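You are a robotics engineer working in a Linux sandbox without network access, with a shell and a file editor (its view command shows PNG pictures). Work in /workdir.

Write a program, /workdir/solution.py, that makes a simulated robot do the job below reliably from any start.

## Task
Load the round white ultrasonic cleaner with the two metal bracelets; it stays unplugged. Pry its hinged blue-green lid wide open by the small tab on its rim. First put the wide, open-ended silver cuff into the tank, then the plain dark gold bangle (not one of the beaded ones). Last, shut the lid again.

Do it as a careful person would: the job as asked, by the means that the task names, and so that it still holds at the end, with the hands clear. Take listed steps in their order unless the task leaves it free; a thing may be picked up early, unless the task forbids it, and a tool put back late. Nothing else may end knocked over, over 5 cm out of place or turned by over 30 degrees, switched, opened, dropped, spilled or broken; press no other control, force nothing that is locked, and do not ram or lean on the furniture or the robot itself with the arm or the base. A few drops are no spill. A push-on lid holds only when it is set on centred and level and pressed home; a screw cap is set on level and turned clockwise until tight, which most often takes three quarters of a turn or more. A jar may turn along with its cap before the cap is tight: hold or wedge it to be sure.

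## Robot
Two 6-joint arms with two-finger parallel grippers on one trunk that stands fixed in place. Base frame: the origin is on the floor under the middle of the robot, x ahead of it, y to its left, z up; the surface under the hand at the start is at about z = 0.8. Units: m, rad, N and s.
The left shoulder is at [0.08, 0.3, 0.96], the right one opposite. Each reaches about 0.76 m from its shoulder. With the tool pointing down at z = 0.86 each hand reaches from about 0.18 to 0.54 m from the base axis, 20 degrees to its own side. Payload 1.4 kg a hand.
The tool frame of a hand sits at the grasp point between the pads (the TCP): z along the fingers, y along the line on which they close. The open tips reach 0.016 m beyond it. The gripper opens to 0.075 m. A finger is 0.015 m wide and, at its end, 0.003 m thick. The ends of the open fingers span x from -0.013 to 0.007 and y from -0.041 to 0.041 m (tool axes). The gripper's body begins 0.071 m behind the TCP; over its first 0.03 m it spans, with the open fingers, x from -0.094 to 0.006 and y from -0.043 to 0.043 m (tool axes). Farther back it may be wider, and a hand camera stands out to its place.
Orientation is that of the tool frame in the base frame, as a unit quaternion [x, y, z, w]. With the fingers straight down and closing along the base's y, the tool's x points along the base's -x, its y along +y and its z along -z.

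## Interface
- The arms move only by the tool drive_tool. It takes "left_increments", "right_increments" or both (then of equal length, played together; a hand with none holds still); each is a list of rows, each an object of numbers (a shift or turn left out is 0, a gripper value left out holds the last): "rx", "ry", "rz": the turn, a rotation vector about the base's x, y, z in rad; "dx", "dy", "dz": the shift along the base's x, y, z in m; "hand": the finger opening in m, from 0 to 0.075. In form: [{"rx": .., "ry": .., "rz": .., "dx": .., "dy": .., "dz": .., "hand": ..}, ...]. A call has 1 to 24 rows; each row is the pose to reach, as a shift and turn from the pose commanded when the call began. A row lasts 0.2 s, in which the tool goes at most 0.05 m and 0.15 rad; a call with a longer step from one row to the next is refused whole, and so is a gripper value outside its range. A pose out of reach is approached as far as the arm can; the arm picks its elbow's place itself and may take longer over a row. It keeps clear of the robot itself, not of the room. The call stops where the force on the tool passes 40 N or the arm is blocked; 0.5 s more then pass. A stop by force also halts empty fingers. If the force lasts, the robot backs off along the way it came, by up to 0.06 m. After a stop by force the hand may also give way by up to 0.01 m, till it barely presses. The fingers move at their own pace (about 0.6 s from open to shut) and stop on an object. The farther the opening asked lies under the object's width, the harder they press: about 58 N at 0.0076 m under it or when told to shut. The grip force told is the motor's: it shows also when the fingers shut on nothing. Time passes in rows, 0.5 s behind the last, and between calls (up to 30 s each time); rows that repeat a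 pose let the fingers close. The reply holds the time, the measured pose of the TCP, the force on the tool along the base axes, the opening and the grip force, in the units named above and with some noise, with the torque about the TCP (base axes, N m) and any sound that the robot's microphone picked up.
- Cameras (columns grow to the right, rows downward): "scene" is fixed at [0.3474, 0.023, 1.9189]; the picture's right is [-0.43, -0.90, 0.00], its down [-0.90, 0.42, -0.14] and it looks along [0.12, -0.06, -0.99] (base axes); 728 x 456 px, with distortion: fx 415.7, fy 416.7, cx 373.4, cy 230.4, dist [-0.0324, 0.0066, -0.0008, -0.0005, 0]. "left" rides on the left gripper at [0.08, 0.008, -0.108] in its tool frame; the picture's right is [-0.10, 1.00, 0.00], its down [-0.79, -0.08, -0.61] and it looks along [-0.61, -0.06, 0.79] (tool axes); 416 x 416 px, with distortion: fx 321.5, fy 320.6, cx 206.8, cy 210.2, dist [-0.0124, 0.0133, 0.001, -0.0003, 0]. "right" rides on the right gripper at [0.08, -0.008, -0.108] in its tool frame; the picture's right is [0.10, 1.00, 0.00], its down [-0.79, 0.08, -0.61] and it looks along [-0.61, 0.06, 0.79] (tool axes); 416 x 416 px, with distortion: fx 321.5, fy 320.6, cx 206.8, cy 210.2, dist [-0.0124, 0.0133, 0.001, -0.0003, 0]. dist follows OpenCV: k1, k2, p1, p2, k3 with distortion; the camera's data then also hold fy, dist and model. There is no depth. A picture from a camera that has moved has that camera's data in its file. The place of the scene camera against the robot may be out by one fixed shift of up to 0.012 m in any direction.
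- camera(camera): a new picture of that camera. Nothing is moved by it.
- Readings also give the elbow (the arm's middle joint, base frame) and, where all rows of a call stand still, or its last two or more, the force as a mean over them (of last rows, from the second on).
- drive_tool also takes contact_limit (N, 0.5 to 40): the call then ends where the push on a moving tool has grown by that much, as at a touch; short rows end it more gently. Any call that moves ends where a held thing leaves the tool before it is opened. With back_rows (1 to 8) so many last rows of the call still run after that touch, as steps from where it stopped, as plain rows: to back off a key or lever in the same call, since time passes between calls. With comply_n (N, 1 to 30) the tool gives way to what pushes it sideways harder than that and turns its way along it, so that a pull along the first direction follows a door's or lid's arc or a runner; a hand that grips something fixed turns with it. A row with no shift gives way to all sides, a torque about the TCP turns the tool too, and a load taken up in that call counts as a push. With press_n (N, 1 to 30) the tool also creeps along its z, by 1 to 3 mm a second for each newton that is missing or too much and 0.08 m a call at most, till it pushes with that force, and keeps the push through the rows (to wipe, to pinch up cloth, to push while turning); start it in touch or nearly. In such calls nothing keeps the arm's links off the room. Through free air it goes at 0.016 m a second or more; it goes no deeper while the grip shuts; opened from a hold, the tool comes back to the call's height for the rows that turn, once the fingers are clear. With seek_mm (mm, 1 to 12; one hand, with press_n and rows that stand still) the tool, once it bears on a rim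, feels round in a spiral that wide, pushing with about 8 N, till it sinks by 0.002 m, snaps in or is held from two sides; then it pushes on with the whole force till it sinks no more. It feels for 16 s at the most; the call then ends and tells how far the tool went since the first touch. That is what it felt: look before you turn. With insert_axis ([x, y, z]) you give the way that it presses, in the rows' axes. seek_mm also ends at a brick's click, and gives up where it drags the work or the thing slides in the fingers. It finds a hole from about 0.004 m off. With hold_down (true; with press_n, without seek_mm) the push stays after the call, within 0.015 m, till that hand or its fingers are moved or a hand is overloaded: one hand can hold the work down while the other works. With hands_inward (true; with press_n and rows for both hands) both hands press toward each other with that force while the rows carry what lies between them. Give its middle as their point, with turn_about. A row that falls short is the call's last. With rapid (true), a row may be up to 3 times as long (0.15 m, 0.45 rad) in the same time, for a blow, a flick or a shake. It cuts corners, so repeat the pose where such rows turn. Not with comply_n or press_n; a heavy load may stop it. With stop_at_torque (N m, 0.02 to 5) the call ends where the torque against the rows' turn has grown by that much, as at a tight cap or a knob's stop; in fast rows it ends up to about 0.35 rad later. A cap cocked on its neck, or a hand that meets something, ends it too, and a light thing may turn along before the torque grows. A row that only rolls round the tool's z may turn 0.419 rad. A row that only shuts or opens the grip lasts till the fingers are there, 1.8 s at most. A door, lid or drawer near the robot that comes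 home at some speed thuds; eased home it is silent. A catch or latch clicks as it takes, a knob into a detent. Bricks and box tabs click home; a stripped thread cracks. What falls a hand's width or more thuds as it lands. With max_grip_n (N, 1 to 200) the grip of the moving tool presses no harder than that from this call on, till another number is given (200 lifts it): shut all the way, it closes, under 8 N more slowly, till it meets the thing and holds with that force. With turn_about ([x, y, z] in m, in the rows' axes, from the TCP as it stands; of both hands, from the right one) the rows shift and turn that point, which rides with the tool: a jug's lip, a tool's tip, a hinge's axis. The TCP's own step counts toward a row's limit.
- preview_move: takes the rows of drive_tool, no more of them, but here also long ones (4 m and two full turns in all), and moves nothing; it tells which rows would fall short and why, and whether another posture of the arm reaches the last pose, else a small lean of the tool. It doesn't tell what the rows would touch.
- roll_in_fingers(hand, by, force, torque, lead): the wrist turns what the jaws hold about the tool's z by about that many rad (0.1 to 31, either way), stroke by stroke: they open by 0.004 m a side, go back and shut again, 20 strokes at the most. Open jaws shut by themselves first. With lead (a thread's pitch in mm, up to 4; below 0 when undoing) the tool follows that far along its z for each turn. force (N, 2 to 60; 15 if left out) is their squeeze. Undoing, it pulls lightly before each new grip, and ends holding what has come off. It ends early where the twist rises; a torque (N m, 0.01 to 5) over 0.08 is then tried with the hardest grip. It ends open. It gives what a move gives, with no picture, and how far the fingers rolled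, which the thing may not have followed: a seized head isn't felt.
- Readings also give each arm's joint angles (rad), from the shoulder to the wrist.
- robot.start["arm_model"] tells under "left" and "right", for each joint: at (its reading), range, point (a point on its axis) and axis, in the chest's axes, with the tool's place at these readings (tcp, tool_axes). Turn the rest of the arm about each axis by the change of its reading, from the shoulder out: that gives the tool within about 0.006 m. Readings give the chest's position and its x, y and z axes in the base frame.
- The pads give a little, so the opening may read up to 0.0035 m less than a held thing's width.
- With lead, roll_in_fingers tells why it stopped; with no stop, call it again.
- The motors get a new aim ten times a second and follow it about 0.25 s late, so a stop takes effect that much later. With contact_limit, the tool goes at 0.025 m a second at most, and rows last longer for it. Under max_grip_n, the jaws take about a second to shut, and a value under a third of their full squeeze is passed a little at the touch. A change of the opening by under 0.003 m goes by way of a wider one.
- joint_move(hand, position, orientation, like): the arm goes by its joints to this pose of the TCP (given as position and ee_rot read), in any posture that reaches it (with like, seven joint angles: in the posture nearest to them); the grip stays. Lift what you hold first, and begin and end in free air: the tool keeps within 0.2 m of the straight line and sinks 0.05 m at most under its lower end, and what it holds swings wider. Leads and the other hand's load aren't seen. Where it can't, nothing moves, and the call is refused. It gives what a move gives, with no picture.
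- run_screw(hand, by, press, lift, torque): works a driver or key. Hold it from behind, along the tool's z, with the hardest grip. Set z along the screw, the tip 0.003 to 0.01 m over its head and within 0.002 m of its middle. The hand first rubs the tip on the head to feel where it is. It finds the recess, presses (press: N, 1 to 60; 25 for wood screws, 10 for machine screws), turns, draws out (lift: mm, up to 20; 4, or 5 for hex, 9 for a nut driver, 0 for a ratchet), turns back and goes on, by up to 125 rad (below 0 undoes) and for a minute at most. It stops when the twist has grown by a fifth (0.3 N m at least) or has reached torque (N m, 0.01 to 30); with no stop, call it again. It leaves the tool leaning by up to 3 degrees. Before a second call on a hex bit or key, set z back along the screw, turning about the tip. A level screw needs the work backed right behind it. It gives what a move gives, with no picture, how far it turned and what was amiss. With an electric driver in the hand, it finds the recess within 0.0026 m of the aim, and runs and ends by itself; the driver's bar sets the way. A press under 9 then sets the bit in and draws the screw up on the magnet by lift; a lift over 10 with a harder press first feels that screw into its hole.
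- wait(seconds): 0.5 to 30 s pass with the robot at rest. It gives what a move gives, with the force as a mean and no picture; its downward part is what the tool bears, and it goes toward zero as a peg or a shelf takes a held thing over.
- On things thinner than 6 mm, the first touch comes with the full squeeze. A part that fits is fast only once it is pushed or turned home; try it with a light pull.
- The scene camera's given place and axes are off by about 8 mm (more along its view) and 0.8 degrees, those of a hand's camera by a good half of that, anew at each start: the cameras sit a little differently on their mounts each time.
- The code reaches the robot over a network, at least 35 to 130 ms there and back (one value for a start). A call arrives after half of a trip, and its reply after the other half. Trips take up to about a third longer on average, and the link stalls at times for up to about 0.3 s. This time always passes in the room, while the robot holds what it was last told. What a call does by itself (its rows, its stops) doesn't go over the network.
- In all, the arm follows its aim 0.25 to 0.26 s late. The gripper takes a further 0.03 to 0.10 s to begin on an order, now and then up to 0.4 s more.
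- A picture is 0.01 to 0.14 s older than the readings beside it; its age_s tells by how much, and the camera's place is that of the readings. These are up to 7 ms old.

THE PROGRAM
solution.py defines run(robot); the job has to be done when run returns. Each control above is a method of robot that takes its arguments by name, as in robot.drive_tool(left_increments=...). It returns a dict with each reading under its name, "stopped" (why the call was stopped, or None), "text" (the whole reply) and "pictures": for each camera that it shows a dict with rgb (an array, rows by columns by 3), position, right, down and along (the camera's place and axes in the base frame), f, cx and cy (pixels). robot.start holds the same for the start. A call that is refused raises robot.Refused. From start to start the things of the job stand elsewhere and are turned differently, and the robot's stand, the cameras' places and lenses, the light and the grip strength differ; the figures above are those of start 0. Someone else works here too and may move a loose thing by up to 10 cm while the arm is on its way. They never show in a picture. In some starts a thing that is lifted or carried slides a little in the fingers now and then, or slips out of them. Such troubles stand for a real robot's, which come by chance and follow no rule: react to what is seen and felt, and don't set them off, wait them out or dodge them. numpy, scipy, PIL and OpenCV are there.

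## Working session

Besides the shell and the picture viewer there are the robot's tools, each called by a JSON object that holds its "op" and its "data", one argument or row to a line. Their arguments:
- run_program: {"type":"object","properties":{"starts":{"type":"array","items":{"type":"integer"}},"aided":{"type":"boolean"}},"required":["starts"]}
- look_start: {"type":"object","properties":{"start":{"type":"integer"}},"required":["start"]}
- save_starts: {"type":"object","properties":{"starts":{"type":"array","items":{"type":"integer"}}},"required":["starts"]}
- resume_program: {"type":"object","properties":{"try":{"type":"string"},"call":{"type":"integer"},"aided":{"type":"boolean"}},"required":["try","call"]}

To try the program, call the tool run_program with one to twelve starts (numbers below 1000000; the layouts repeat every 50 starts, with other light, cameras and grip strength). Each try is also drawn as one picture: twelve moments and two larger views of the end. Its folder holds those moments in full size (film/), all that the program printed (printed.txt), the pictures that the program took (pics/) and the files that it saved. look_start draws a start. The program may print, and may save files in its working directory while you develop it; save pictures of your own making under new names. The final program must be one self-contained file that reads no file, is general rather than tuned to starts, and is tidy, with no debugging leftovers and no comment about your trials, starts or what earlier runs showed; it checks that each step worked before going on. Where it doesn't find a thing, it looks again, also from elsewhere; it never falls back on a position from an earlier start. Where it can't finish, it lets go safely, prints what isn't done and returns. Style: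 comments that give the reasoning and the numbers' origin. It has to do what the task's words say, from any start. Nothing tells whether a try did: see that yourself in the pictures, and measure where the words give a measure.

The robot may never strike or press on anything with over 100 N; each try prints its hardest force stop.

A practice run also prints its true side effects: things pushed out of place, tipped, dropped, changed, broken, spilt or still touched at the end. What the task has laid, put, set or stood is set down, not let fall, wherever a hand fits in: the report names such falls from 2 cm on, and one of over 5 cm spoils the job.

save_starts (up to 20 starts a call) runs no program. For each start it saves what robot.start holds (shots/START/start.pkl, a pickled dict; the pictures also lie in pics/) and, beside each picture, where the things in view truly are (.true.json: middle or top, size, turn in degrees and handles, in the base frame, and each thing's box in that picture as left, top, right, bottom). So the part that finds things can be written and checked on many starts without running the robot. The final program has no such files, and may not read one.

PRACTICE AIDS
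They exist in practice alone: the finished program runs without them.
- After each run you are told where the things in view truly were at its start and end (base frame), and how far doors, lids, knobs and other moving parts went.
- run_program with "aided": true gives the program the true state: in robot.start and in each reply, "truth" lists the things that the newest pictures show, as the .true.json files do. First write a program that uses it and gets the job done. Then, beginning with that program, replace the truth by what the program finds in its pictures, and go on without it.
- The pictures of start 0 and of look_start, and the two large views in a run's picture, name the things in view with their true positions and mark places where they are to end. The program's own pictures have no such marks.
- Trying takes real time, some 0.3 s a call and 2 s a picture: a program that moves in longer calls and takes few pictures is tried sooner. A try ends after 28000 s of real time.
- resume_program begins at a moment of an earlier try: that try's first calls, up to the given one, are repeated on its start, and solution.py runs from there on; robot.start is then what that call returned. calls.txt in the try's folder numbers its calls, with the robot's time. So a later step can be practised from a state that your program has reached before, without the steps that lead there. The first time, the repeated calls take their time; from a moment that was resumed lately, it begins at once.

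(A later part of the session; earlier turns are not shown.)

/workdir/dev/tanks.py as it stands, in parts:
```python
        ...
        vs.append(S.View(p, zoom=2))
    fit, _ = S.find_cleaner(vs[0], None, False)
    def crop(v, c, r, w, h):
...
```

```bash
sed -n 520,860p /workdir/solution.py; cd /workdir/dev; sed -i 's/find_cleaner(vs\[0\], None, False)/find_cleaner(vs[0], None, False, None)/' tanks.py
```

```text
            if np.linalg.norm(miss) < 1e-4:
                return angles, True
            step = np.linalg.solve(slope @ slope.T + 1e-4 * np.eye(6), slope @ miss)
            angles = np.clip(angles + step / max(1, 2 * abs(step).max()), *self.limits.T)
        return angles, False

    def leaned(self, pose, spare=0.0):
        """The pose, tilted as much more as it takes to reach `spare` beyond it; None if too far."""
        beyond = np.r_[spare * level(self.outward(pose[:3])), 0, 0, 0]
        for more in range(30):
            tilted = pose + more * np.eye(6)[TILT]
            if self.solve(tilted + beyond)[1]:
                return tilted
        return None

    def within_reach(self, pose):
        for short in (0, 0.005, 0.01, 0.02):
            nearer = self.leaned(pose - np.r_[short * level(self.outward(pose[:3])), 0, 0, 0])
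            if nearer is not None:
                return nearer
        raise Trouble(f"the {self.side} hand cannot reach {pose[:3].round(2)}")

    # ---- moves
    def commands_through(self, poses, pace):
        """Turn and place of the TCP for each row. Each joint is led by as much as it will lag."""
        steps = []
        for a, b in zip([self.aim] + poses, poses):
            n = 1 + int(max(np.linalg.norm((b - a)[:3]) / pace, abs(b - a)[3:].max() / 6))
            steps += map(self.within_reach, np.linspace(a, b, n + 1)[1:])
        commands = [self.command]
        for self.aim in steps:
            angles = self.solve(self.aim)[0]
            change, self.angles = angles - self.angles, angles
            self.lead = np.clip(self.lead + 5 * change, -self.LAG, self.LAG)
            tip, rot, _ = self.forward(angles + self.lead)
            rot0, tcp0 = commands[-1]
            swing, shift = turn_vector(rot @ rot0.T), tip - rot @ TIP - tcp0
            # Keep to a row's limits, and slow down where a stretched elbow would whip round.
            n = 1 + int(max(np.linalg.norm(shift) / 0.048, np.linalg.norm(swing) / 0.14,
                            abs(change).max() / (6 * pace)))
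            commands += [(turn(swing * i / n) @ rot0, tcp0 + shift * i / n)
                         for i in range(1, n + 1)]
        return commands[1:]

    def follow(self, poses, pace=BRISK, opening=None):
        """Go through these poses by at most `pace` a row."""
        commands = self.commands_through(poses, pace)
        hand = {} if opening is None else {"hand": opening}
        for first in range(0, len(commands), 24):
            part, (rot0, tcp0) = commands[first:first + 24], self.command
            changes = [np.r_[tcp - tcp0, turn_vector(rot @ rot0.T)].tolist() for rot, tcp in part]
            rows = [dict(zip(("dx", "dy", "dz", "rx", "ry", "rz"), change), **hand)
                    for change in changes]
            reply = self.robot.drive_tool(**{self.side + "_increments": rows})
            self.command, self.still = part[-1], False
            self.read(reply)

    def rest(self):
        """The soft arm swings on after a move, most when stretched: wait till it is still."""
        for _ in range(3):
            if self.still:
                break
            before = self.tip
            self.read(self.robot.wait(seconds=0.5))
            self.still = np.linalg.norm(self.tip - before) < 0.003

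    def settle(self, pose, tries=3, landing=False):
        """Go to a pose, then aim past it by what the joints' friction has left over.

        In a landing, too low is as good as right: it only means a light touch.
        """
        self.follow([pose], GENTLE if landing else SLOW)
        for _ in range(tries):
            self.rest()
            miss = pose[:3] - self.tip
            if landing:
                miss[2] = min(miss[2], 0)
            if np.linalg.norm(miss) < 0.003:
                break
            # The cap keeps the push at a few newtons where the tips already bear on something.
            past = np.clip(self.aim[:3] + 0.8 * miss - pose[:3], -0.012, 0.012)
            self.follow([np.r_[pose[:3] + past, self.aim[3:]]], GENTLE)

    def travel(self, pose, opening=None):
        """Go to a pose by way of a height at which hand and load clear the cleaner's body."""
        lifted = [backed(p, up=max(0, BENCH + 0.16 - p[2])) for p in (self.aim, pose)]
        self.follow(lifted + [pose], opening=opening)

    def grip(self, opening):
        self.follow([self.aim], opening=opening)

    def holding(self):
        """Shut on a bracelet's wall the fingers read 1.4 to 4.6 mm, on nothing 0."""
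        return 0.0005 < self.opening < 0.012

    def in_hand(self, fit):
        """The same pose in the tool frame."""
        return Fit(fit.score, self.rot.T @ fit.rot, self.rot.T @ (fit.pos - self.tcp))

    def park(self):
        if not np.allclose(self.aim[:3], self.parking[:3]):
            self.travel(self.parking)

    # ---- the hand's camera
    def calibrate_camera(self, picture):
        """The camera sits up to 15 mm off its stated place: the open fingers in it tell how far."""
        view = View(picture, self.camera_place, self.camera_axes)
        fingers = view.fit(fingers_outline(self.opening), np.eye(3), np.zeros(3), 0.01, 0.3)
        self.calibrated = fingers.score > 0.95  # their sharp dark edges score over 1.05
        if self.calibrated:
            self.camera_place = self.camera_place - fingers.pos

    def look(self):
        self.rest()
        picture = self.robot.camera(camera=self.side)["pictures"][self.side]
        if not self.calibrated and self.opening > 0.03:
            self.calibrate_camera(picture)
        view = View(picture, self.tcp + self.rot @ self.camera_place, self.camera_axes @ self.rot.T)
        for hull in hand_hulls(self.opening):
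            view.hide(hull @ self.rot.T + self.tcp)
        return view

    def forget_offsets(self):
        """By the camera, the wrist's pitch and roll are off by some degrees, the rest hardly."""
        self.offsets, self.doubt = np.zeros(6), np.radians([0.4, 0.4, 0.4, 4, 0.4, 2.5])

    def search(self, view, outline, guess, spread):
        """Fit a standing thing; as long as the wrist's offset is unknown, try several."""
        fits = []
        for droop in (-5, 2, 9) if not self.offsets.any() else (0,):
            offsets = self.offsets + np.radians([0, 0, 0, droop, 0, 0])
            tip, rot, _ = self.corrected(self.reading, offsets)
            seeming = self.rot @ rot.T
            pos = self.tip + seeming @ (guess.pos - tip)
            fits.append(view.fit(outline, seeming @ guess.rot, pos, [spread, spread, 0.01], 3))
        return best_of(fits)

    def learn(self, fit):
        """A standing thing's seeming lean and height show the joints' offsets. Gives its pose."""
        lean = np.cross(fit.rot[:, 2], UP)
        sag = BENCH - (self.tip + turn(lean) @ (fit.pos - self.tip))[2]
        weights = 1 / np.array([0.004, 0.02, 0.02])  # a fit is good to 4 mm and about a degree
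        slope = self.forward(self.reading)[2][:, 2:5]  # of the height and the two leans
        slope = weights * (slope - self.home_slope[:, 2:] * [1, 0, 0])
        self.offsets = self.offsets + np.linalg.solve(slope @ slope.T + np.diag(self.doubt ** -2),
                                                      slope @ (weights * [sag, *lean[:2]]))
        self.doubt = np.minimum(self.doubt, 0.02)  # what the load's change with posture leaves
        rot, pos = self.rot.T @ fit.rot, self.rot.T @ (fit.pos - self.tip)
        self.locate_hand()
        # What lean remains is taken out about the fingertips, to keep their way to the thing right.
        hand = turn(np.cross(self.rot @ rot[:, 2], UP)) @ self.rot
        return Fit(fit.score, yawed(bearing(hand @ rot[:, 0])), self.tip + hand @ pos)


# --------------------------------------------------------------------------------- finding
def lid_angle(view, cleaner, angles):
    return max(angles, key=lambda angle: view.score(lid_outline(angle), cleaner.rot, cleaner.pos))


def covered(view, cleaner):
    """Whether the front of the tank's mouth has the lid's green (0.45) or the steel's (under 0)."""
    front = moved(circle(0.05, RIM_Z, 20, gap=2.4), cleaner.rot, cleaner.pos)[:, :3]
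    return np.median(view.tone(front)[:, 1]) > 0.2


def find_cleaner(view, known, by_hand, backdrop):
    """The cleaner and its lid's angle, seen from above: rims give the place, console the turn."""
    sway = 3 if by_hand else 0.3  # a hand's camera is aimed much less exactly than the fixed one
    # Seen edge-on, the raised lid is a mere line, which any straight edge behind it could mimic.
    fresh = view.against(backdrop) if backdrop and not by_hand else view

    def drawn_on(angle, rot, pos, widely=False):
        guess = cleaner_outline(angle), rot, pos, [0.01, 0.01, 0.003 * sway], [sway, sway, 5]
        return view.fit(*guess) if widely else view.refine(*guess, (5, 4, 3, 2, 2))

    found = []
    rims = np.vstack([circle(radius, RIM_Z, 30) for radius in (BODY_R, TANK_R)])
    places = list(view.scan(rims, 0.005, 3)) + ([known.pos] if known else [])
    for place in places:
        bare = known and not covered(view, known._replace(pos=place))
        # Seen from beyond the hinge, a raised lid may cover the mouth just as a shut one does.
        if bare or known and unit(view.eye - place) @ known.rot[:, 0] > 0.3:
            # The lid rests either shut or, held by its hinge's friction, more than half open.
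            fit, raised = drawn_on(None, known.rot, place, by_hand), range(45, 101)
            fit = drawn_on(lid_angle(fresh, fit, raised), fit.rot, fit.pos)
            found.append((fit, lid_angle(fresh, fit, raised)))
        if not bare:
            rot = best_yaw(view, cleaner_outline(0), np.eye(3), place, 6, 2)
            fit = drawn_on(0, rot, place, by_hand)
            # Tab and knuckle look alike, so the opposite turn gets its chance too.
            found += [(drawn_on(0, fit.rot @ yawed(a), fit.pos, by_hand), 0) for a in (0, 180)]
    # The lid's own outline makes up half the score, as it alone tells its states apart.
    found = [(Fit((score + view.score(lid_outline(angle), rot, pos)) / 2, rot, pos), angle)
             for (score, rot, pos), angle in found]
    return max(found, key=lambda pair: pair[0].score, default=(Fit(0, None, None), None))


def tank_pattern(view, cleaner):
    """The fine detail seen through the tank's mouth, on a 2 mm grid; the bare tank has none."""
    x, y = np.meshgrid(*[np.arange(-0.056, 0.057, 0.002)] * 2)
    inside = (np.hypot(x, y) < TANK_R - 0.008).astype("f4")
    bright = view.tone(cleaner.pos + np.dstack([x, y, np.full_like(x, RIM_Z)]))[..., 0]
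    fine, coarse = (cv2.GaussianBlur(bright * inside, (0, 0), blur)
                    / (cv2.GaussianBlur(inside, (0, 0), blur) + 1e-6) for blur in (0.7, 3))
    return (fine - coarse)[inside > 0]


def other_than(kind):
    return BANGLE if kind is CUFF else CUFF


def warmth(view, kind, fit):
    """How warm the colour of a bracelet's wall is: 0.2 or more on either metal, 0 on a shadow."""
    wall = moved(circle(kind.radius, 0.75 * kind.height, 24, kind.gap), fit.rot, fit.pos)
    _, green_over_red, green_over_blue = view.tone(wall[:, :3]).T
    return np.median(green_over_blue - green_over_red)


def find_bracelets(view, kind, cleaner):
    """Smooth-walled rings of this kind on the bench, seen from above; the likeliest first."""
    def match(model, place):
        ring, whole = bracelet_outline(model._replace(gap=0)), bracelet_outline(model)
        spread = [0.01, 0.01, 0.001]
        fit = best_of(view.refine(ring, np.eye(3), place + nudge, spread, 0.3, (3, 2, 1.5))
                      for nudge in np.vstack([np.zeros(3), circle(0.003, 0, 4)[:, :3]]))
        if model.gap:
            rot = best_yaw(view, whole, fit.rot, fit.pos, 15)
            fit = view.refine(whole, rot, fit.pos, spread, [0.3, 0.3, 10], (2, 1.5))
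        return fit

    found = []
    for place in view.scan(np.vstack([circle(0.0285, z, 24) for z in (0, 0.02)]), 0.003, 10):
        if np.linalg.norm((place - cleaner.pos)[:2]) > BODY_R + 0.015:
            fit, other = match(kind, place), match(other_than(kind), place)
            bright, *colour = view.tone(place + circle(0.044, 0, 48)[:, :3]).T
            # The share of its surroundings that is plain bench, lit or shaded.
            bare = np.mean((bright > -0.55) & (np.abs(colour).max(0) < 0.15))
            # It counts less if the other bracelet suits it better, amid clutter, and if colourless.
            doubts = [2 * (other.score - fit.score), 0.4 * (0.5 - bare),
                      2 * (0.15 - warmth(view, kind, fit))]
            found.append(fit._replace(score=fit.score - np.maximum(doubts, 0).sum()))
    return sorted(found, key=lambda fit: -fit.score)


# -------------------------------------------------------------------------------- planning
FORK = 0.05         # finger opening that cages the 40 x 7 mm tab loosely at any slant
STRADDLE = 0.04     # one finger near a bracelet's middle, the other outside its wall
RELEASE = 0.014     # frees a bracelet's wall and still fits into the tank
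CARRY_TILT = 30     # keeps the fingers' broad backs 3 cm off the open lid
NEARLY_SHUT = 10    # the finger under the tab is still 3 cm over the rim
WIDE_OPEN = 97      # 3 short of the hinge's stop, against which the cleaner would be shoved
OPEN_ENOUGH = 88    # upright, which leaves the hand room over the tank


def fork_pose(arm, cleaner, angle, shutting, back=0.0, slack=0.0):
    """The open hand round the lid's tab, with the lower finger `slack` short of bearing it.

    The higher the lid, the more the hand comes from the side: from in front the arm could not
    get its upper finger behind the tab.
    """
    lid = cleaner.rot @ lid_frame(angle)[0]
    # The hand's error changes along the arc, so the finger's 12 mm of hold grow to 17 going up.
    hold = 0.012 if shutting else 0.012 + 0.005 * angle / WIDE_OPEN
    tab = cleaner.pos + cleaner.rot @ HINGE + lid @ [hold - TAB_END, 0, -0.005 - slack]
    # The hinge holds the lid above about 55 degrees and lets it sink below that. So in shutting,
    # first the upper finger belongs at the tab, to pull, and then the lower one, to ease it home.
    pulling = np.clip((angle - 15) / 30, 0, 1) if shutting else 0
    pose = hand_pose(tab, bearing(cleaner.rot[:, 0]) - (22 + 0.26 * angle) * arm.sign, 76)
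    for _ in range(2):  # once more, since the reach may change the tilt
        across = attitude(hand_pose(tab, *pose[3:ROLL])).T @ lid[:, 2] * arm.sign
        pose[ROLL] = wrapped(bearing(across) - 90)
        gape = attitude(pose)[:, 1] * arm.sign * FORK
        deeper = lid @ ([0.005, 0, 0] - (gape @ lid) * [1, 1, 0])
        pose[:3] = tab + gape / 2 + pulling * deeper - back * attitude(pose)[:, 2]
        leaned = arm.leaned(pose, 0.003)
        pose = pose if leaned is None else leaned
    return pose


def clearance(points, cleaner):
    """How near these points come to the cleaner, its console or its open lid."""
    p = (points - cleaner.pos) @ cleaner.rot
    body = np.maximum(np.hypot(p[:, 0], p[:, 1]) - BODY_R, p[:, 2] - RIM_Z)
    console = np.maximum(CONSOLE[0] - p, p - CONSOLE[1]).max(1)
    q = p - HINGE - [0.005, 0, HINGE[0]]
    lid = np.maximum(np.hypot(q[:, 1], q[:, 2]) - BODY_R, abs(q[:, 0]) - 0.01)
    return min(body.min(), console.min(), lid.min())


def pinch_pose(arm, kind, ring, cleaner, gap_known=True):
    """Where to pinch a bracelet's wall: away from its gap, with room for the hand."""
    options = []
    for side in (-90, 90):
        for swing in range(-60, 61, 15):
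            heading = arm.outward(ring.pos) + swing
            wall = ring.pos + kind.radius * level(heading + side) + 0.3 * kind.height * UP
            tip = wall + 0.004 * level(heading)  # the tilted pads meet it 4 mm behind their tips
            pose = arm.leaned(hand_pose(tip, heading, CARRY_TILT), 0.005)
            if pose is None:
                continue
            hand = hand_points(pose, STRADDLE)
            room = min(clearance(hand + up * UP, cleaner) for up in (0, 0.05, 0.1, 0.15))
            from_gap = 180
            if kind.gap and gap_known:
                from_gap = abs(wrapped(heading + side - bearing(ring.rot[:, 0])))
            # Each shortfall counts in units of what is still harmless.
            faults = [(0.035 - room) / 0.015, (100 - from_gap) / 25,
                      (pose[TILT] - CARRY_TILT) / 8, abs(swing) / 60]
            if room > 0.003:
                options.append(((np.maximum(faults, 0) ** 4).sum() - 0.01 * room, pose))
    if not options:
        raise Trouble(f"the {kind.name} is out of reach")
    return min(options, key=lambda option: option[0])[1]


def bracelet_points(kind, fit, margin):
    rims = np.vstack([circle(kind.radius + margin, z, 24) for z in (0, kind.height)])
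    return moved(rims, fit.rot, fit.pos)[:, :3]


def tank_pose(arm, kind, held, cleaner, height):
    """The bracelet at that height, and it and what is sunk of the fingers centred in the tank."""
    middle = cleaner.pos + height * UP
    pose = arm.leaned(hand_pose(middle + 0.015 * UP, arm.outward(middle), CARRY_TILT), 0.018)
    if pose is None:
        raise Trouble("the tank is out of reach")
    # The bracelet gets the wider berth: it could catch on the rim, where a finger would slide off.
    ring, berth = ((bracelet_points(kind, held, margin) - TIP) @ attitude(pose).T
                   for margin in (0, 0.008))
    lowest = min(ring[:, 2].min(), 0)
    hand = hand_points(pose, RELEASE) - pose[:3]
    sunk = (np.linalg.norm(hand, axis=1) < 0.073) & (hand[:, 2] - lowest + height < RIM_Z + 0.005)
    centre = cv2.minEnclosingCircle(1000 * np.vstack([berth, hand[sunk]])[:, :2].astype("f4"))[0]
    pose[:3] = middle - np.r_[np.array(centre) / 1000, lowest]
    return pose


# --------------------------------------------------------------------------------- the job
ROUGH, FINE = 0.024, 0.008  # doubt about a place seen by the fixed camera, and by the hand's
MATCH = 0.6                 # from close by, true outlines score 0.7 to 1.2
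# Vantages for a hand: fingertips ahead, to the arm's side, over the bench; and the tilt.
```

```bash
sed -n 860,1150p /workdir/solution.py; ls /workdir/runs | tail -20
```

```text
# Vantages for a hand: fingertips ahead, to the arm's side, over the bench; and the tilt.
OVER_MIDDLE = [(0.26, 0.03, 0.29, 30), (0.33, 0.06, 0.28, 25)]
OVER_SIDES = [(0.30, 0.20, 0.20, 0), (0.43, 0.20, 0.20, 12)]


def sight_cleaner(arm, view, outline, guess, spread):
    fit = arm.search(view, outline, guess, spread)
    if fit.score < MATCH:
        raise Trouble("the cleaner is not where it was seen")
    return arm.learn(fit)


def sight_chink(view, cleaner):
    """Whether a slightly raised lid suits a side view better than a shut one."""
    shut, *raised = (view.fit(cleaner_outline(angle), cleaner.rot, cleaner.pos, 2 * FINE, 3).score
                     for angle in (0, 6, 12, 20))
    return max(raised) > max(shut, MATCH)


def sight_bracelet(arm, kind, guess, spread):
    view = arm.look()

    def with_gap(model, fit):
        whole = bracelet_outline(model)
        rot = best_yaw(view, whole, fit.rot, fit.pos, 5)
        return view.refine(whole, rot, fit.pos, 0.003, [2, 2, 10], (4, 3, 2, 2))

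    # The gap may not be where it is thought to be, so a closed ring is sought as well.
    shapes = [bracelet_outline(kind._replace(gap=gap)) for gap in {0, kind.gap}]
    ring = best_of(with_gap(kind, arm.search(view, shape, guess, spread)) for shape in shapes)
    other = other_than(kind)
    rival = view.fit(bracelet_outline(other._replace(gap=0)), ring.rot, ring.pos, 0.015, 4)
    right_shape = ring.score > max(MATCH, with_gap(other, rival).score)
    if not (right_shape and kind.coolest < warmth(view, kind, ring) < kind.warmest):
        raise Trouble(f"the {kind.name} is not where it was seen")
    return arm.learn(ring)


def sight_held(arm, view, kind, held):
    """How the bracelet now sits in the hand (tool frame); it may have slid."""
    if not arm.holding():
        raise Trouble(f"the {kind.name} is not in the hand")
    rot, pos = arm.rot @ held.rot, arm.tcp + arm.rot @ held.pos
    fit = view.fit(bracelet_outline(kind), rot, pos, 0.005, 7)
    return arm.in_hand(fit) if fit.score > MATCH else held


def ease_home(arm, fork):
    """Let the nearly shut lid down on the lower finger at 5 mm a second, so that it won't slam."""
    for back in (0.003, 0.012):
        arm.follow([fork(NEARLY_SHUT, back)], SLOW)
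        arm.follow([fork(0, back), fork(0, back, 0.018)], 0.001)
        # A finger that stays high is in too deep and has landed on the tank's rim.
        if arm.tip[2] < arm.aim[2] + 0.009:
            break


class Job:
    def __init__(self, robot):
        self.robot = robot
        self.arms = [Arm(robot, "left"), Arm(robot, "right")]
        self.scene = self.cleaner = self.lid = self.tank = None  # as of the last survey
        self.backdrop = None            # the fixed camera's view with the lid shut
        self.seen_close = None          # the cleaner as a hand's camera has just found it
        self.scene_error = np.zeros(3)  # by how much the fixed camera disagreed with that
        self.aside = 0                  # a new attempt looks from a slightly different place
        self.misses = []                # places where a bracelet was sought in vain
        self.pinch = None               # where the bracelet in hand was taken from
        self.brought = False            # whether it got as far as over the tank
        self.ajar = False               # the lid as seen from the side after shutting

    def nearest_arm(self, point):
        return min(self.arms, key=lambda arm: np.linalg.norm(point - arm.points[0]))

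    def persist(self, action, done):
        """Repeat a step till a look from above shows it done."""
        for attempt in range(8):
            if done():
                return
            self.aside = 0.012 * (attempt % 3)
            try:
                action()
            except Trouble as trouble:
                print(f"Looking again: {trouble}.")
                if attempt % 2:
                    for arm in self.arms:
                        arm.forget_offsets()  # they may have come from a false fit
            self.survey()
        if not done():
            raise Trouble("eight attempts failed")

    def withdraw(self):
        """Lay back what a hand still holds, and take both hands out of the way."""
        for arm in self.arms:
            for _ in range(3):
                try:
                    if arm.holding():
                        arm.travel(backed(self.pinch, up=0.025))
                        arm.settle(self.pinch, landing=True)
                        arm.grip(RELEASE)
                    arm.park()
                    break
                except (Trouble, self.robot.Refused) as trouble:
                    print(f"The {arm.side} hand was held up: {trouble}.")

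    # ---- looking from above
    def views(self, vantages):
        """The fixed camera's picture and, only if asked further, those of the hands."""
        yield self.scene, False
        for arm, (ahead, outward, height, tilt) in product(self.arms, vantages):
            vantage = hand_pose([ahead, outward * arm.sign, BENCH + height], 0, tilt)
            arm.travel(vantage, opening=0.075)
            view = arm.look()
            arm.park()
            yield view, True

    def survey(self):
        """With the hands clear, find the cleaner, its lid's angle and the look of its tank."""
        self.withdraw()
        self.scene = View(self.robot.camera(camera="scene")["pictures"]["scene"], zoom=2)
        self.scene.eye += self.scene_error
        for view, by_hand in self.views(OVER_MIDDLE):
            fit, self.lid = find_cleaner(view, self.cleaner, by_hand, self.backdrop)
            found = fit.score > (0.8 if by_hand else 0.55)  # other round things score less
            # A lid that seems half open gets a closer look before it is pushed any further.
            if found and (by_hand or not 0 < self.lid < OPEN_ENOUGH):
                break
        else:
            raise Trouble("the cleaner is nowhere to be seen")
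        mouth = fit.pos + fit.rot[:, 2] * RIM_Z
        if self.seen_close and not by_hand:
            error = (self.seen_close.pos - mouth) * [1, 1, 0]
            self.scene_error += error
            self.scene.eye += error
            mouth += error
        self.seen_close = None
        self.cleaner = Fit(fit.score, yawed(bearing(fit.rot[:, 0])), np.r_[mouth[:2], BENCH])
        self.tank = tank_pattern(self.scene, self.cleaner)
        if self.lid == 0:
            self.backdrop = self.scene

    def locate(self, kind):
        """The bracelet's likeliest place; each close look that missed it there counts against."""
        def merit(ring):
            return ring.score - 0.15 * sum(np.linalg.norm(ring.pos - p) < 0.02 for p in self.misses)

        best = Fit(0, None, np.zeros(3))
        for view, by_hand in self.views(OVER_SIDES):
            best = max([best] + find_bracelets(view, kind, self.cleaner), key=merit)
            if merit(best) > (0.8 if by_hand else 0.42):  # from afar it is only 25 pixels wide
                return best
        if merit(best) < MATCH:
            raise Trouble(f"the {kind.name} is nowhere to be seen lying flat")
        return best

    # ---- the lid
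    def swing_lid(self, goal):
        """Take the tab between the open fingers and lead it round the hinge to that angle."""
        arm, cleaner, start = self.nearest_arm(self.cleaner.pos), self.cleaner, self.lid

        def fork(angle, back=0.0, slack=0.0):
            # A tab that was missed gets up to 6 mm more of the fingers.
            return fork_pose(arm, cleaner, angle, goal < start, back - self.aside / 4, slack)

        if start:  # the camera sees nothing of the body, and the slanting tab needs a wider gape
            outline, near, slack, gape = lid_outline(start), 0.085, 0.002, FORK + 0.02
        else:      # the lower finger goes in well under the tab, not to butt it
            outline, near, slack, gape = cleaner_outline(0), 0.05, 0.018, FORK
        vantage = backed(fork(start, 0.12), self.aside, self.aside)
        vantage[:3] += 0.035 * attitude(vantage)[:, 0]  # to the side, where the fingers hide less
        arm.travel(vantage, opening=gape)
        cleaner = sight_cleaner(arm, arm.look(), outline, cleaner, ROUGH + self.aside)
        try:
            arm.settle(fork(start, near, slack), tries=1)
            cleaner = sight_cleaner(arm, arm.look(), outline, cleaner, FINE)
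            if not start:
                self.seen_close = cleaner
            arm.settle(fork(start, 0, slack), tries=1)
            arc = np.linspace(start, max(goal, NEARLY_SHUT), 17)
            arm.follow([fork(angle) for angle in arc], SLOW, FORK)
            if not goal:
                ease_home(arm, fork)
        finally:
            arm.follow([arm.aim - np.r_[0.08 * attitude(arm.aim)[:, 2], 0, 0, 0]], SLOW)
        if not goal:
            self.ajar = sight_chink(arm.look(), cleaner)

    def open_lid(self):
        # Aimed at from up there, a half-open lid ends some 4 degrees further than a shut one.
        self.persist(lambda: self.swing_lid(WIDE_OPEN - 4 if self.lid else WIDE_OPEN),
                     lambda: self.lid >= OPEN_ENOUGH)

    def shut_lid(self):
        self.persist(lambda: self.swing_lid(0), lambda: self.lid == 0)
        if self.ajar:
            raise Trouble("something keeps the lid ajar, and it is not to be forced")

    # ---- the bracelets
    def pick_up(self, kind):
        """Pinch a bracelet's wall and lift it; gives the arm, and its pose in the tool frame."""
        ring = self.locate(kind)
        arm = self.nearest_arm(ring.pos)
        self.misses.append(ring.pos)  # until the close look has confirmed it
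        pinch = pinch_pose(arm, kind, ring, self.cleaner, gap_known=False)
        arm.travel(backed(pinch, 0.035, 0.065 + self.aside), opening=STRADDLE)
        ring = sight_bracelet(arm, kind, ring, ROUGH + self.aside / 2)
        self.misses.pop()
        pinch = pinch_pose(arm, kind, ring, self.cleaner)
        arm.settle(backed(pinch, 0.015, 0.04), tries=1)
        closer = sight_bracelet(arm, kind, ring, FINE)
        pinch[:3] += closer.pos - ring.pos

        arm.follow([backed(pinch, up=0.028)], SLOW)  # the tips just clear the taller wall
        arm.settle(pinch, landing=True)
        arm.rest()
        held, self.pinch, self.brought = arm.in_hand(closer), pinch, False
        arm.grip(0)
        arm.follow([backed(pinch, up=0.025)], SLOW)
        return arm, sight_held(arm, arm.look(), kind, held)

    def carry_in(self, arm, kind, held):
        """Take the bracelet over the tank from wherever it is, aim there and set it down."""
        hover = backed(tank_pose(arm, kind, held, self.cleaner, RIM_Z + 0.04 + self.aside), 0.012)
        lifted = backed(arm.aim, up=hover[2] - arm.aim[2])
        before_lid = backed(lifted, max(0, (lifted - hover)[:3] @ self.cleaner.rot[:, 0]))
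        arm.follow([lifted, before_lid, hover], 0.03)
        view = arm.look()
        held = sight_held(arm, view, kind, held)
        view.hide(bracelet_points(kind, held, 0.002) @ arm.rot.T + arm.tcp)
        cleaner = sight_cleaner(arm, view, mouth_outline(self.lid), self.cleaner, 2 * FINE)
        self.brought = True
        # Aim a little under the floor, or under the top of the cuff, so that it comes to bear.
        bed = FLOOR_Z - 0.003 if kind is CUFF else FLOOR_Z + CUFF.height - 0.008
        over, entered, down = (tank_pose(arm, kind, held, cleaner, height)
                               for height in (RIM_Z + 0.02, RIM_Z - 0.02, bed))
        arm.follow([over, entered], SLOW)
        arm.settle(down, tries=1, landing=True)
        if arm.tip[2] > down[2] + 0.018:  # caught on the rim it would be 4 cm too high
            raise Trouble(f"the {kind.name} does not go down into the tank")
        arm.grip(RELEASE)
        arm.follow([backed(down, up=0.035), hover], SLOW)

    def transfer(self, kind):
        if self.lid < OPEN_ENOUGH:  # it has sunk meanwhile
            self.open_lid()
        arm, held = self.pick_up(kind)
        try:
            self.carry_in(arm, kind, held)
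        except Trouble as trouble:
            if not arm.holding():
                raise
            print(f"Aiming again: {trouble}.")
            self.carry_in(arm, kind, held)

    def tank_change(self, before):
        return np.percentile(abs(self.tank - before), 97)  # a rim covers few of the pixels

    def load(self, kind):
        before, self.misses, self.pinch = self.tank, [], None

        def loaded():
            """Two of three signs decide: brought to the tank, seen in it, gone from the bench."""
            if self.pinch is None:
                return False
            shows = self.tank_change(before) > 0.045  # grain makes under 0.04
            if shows == self.brought:
                return shows
            return all(ring.score < 0.55 for ring in find_bracelets(self.scene, kind, self.cleaner))

        self.persist(lambda: self.transfer(kind), loaded)


def run(robot):
    job = Job(robot)
    steps = [("find the cleaner", job.survey),
             ("open the lid", job.open_lid),
             ("put the silver cuff in", lambda: job.load(CUFF)),
             ("put the gold bangle in", lambda: job.load(BANGLE)),
             ("shut the lid", job.shut_lid)]
    for number, (_, step) in enumerate(steps):
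        try:
            step()
        except (Trouble, robot.Refused) as trouble:
            job.withdraw()
            left_undone = ", ".join(name for name, _ in steps[number:])
            print(f"Giving up: {trouble}. Not done: {left_undone}.")
            return
    print("Both bracelets are in the tank and the lid is shut.")
041_start149
041_start40
041_start82
041_start99
042_start40
042_start403
042_start49
042_start82
043_start132
043_start149
043_start199
043_start249
043_start49
043_start84
045_start499
045_start649
045_start682
045_start85
045_start93
045_start95
```

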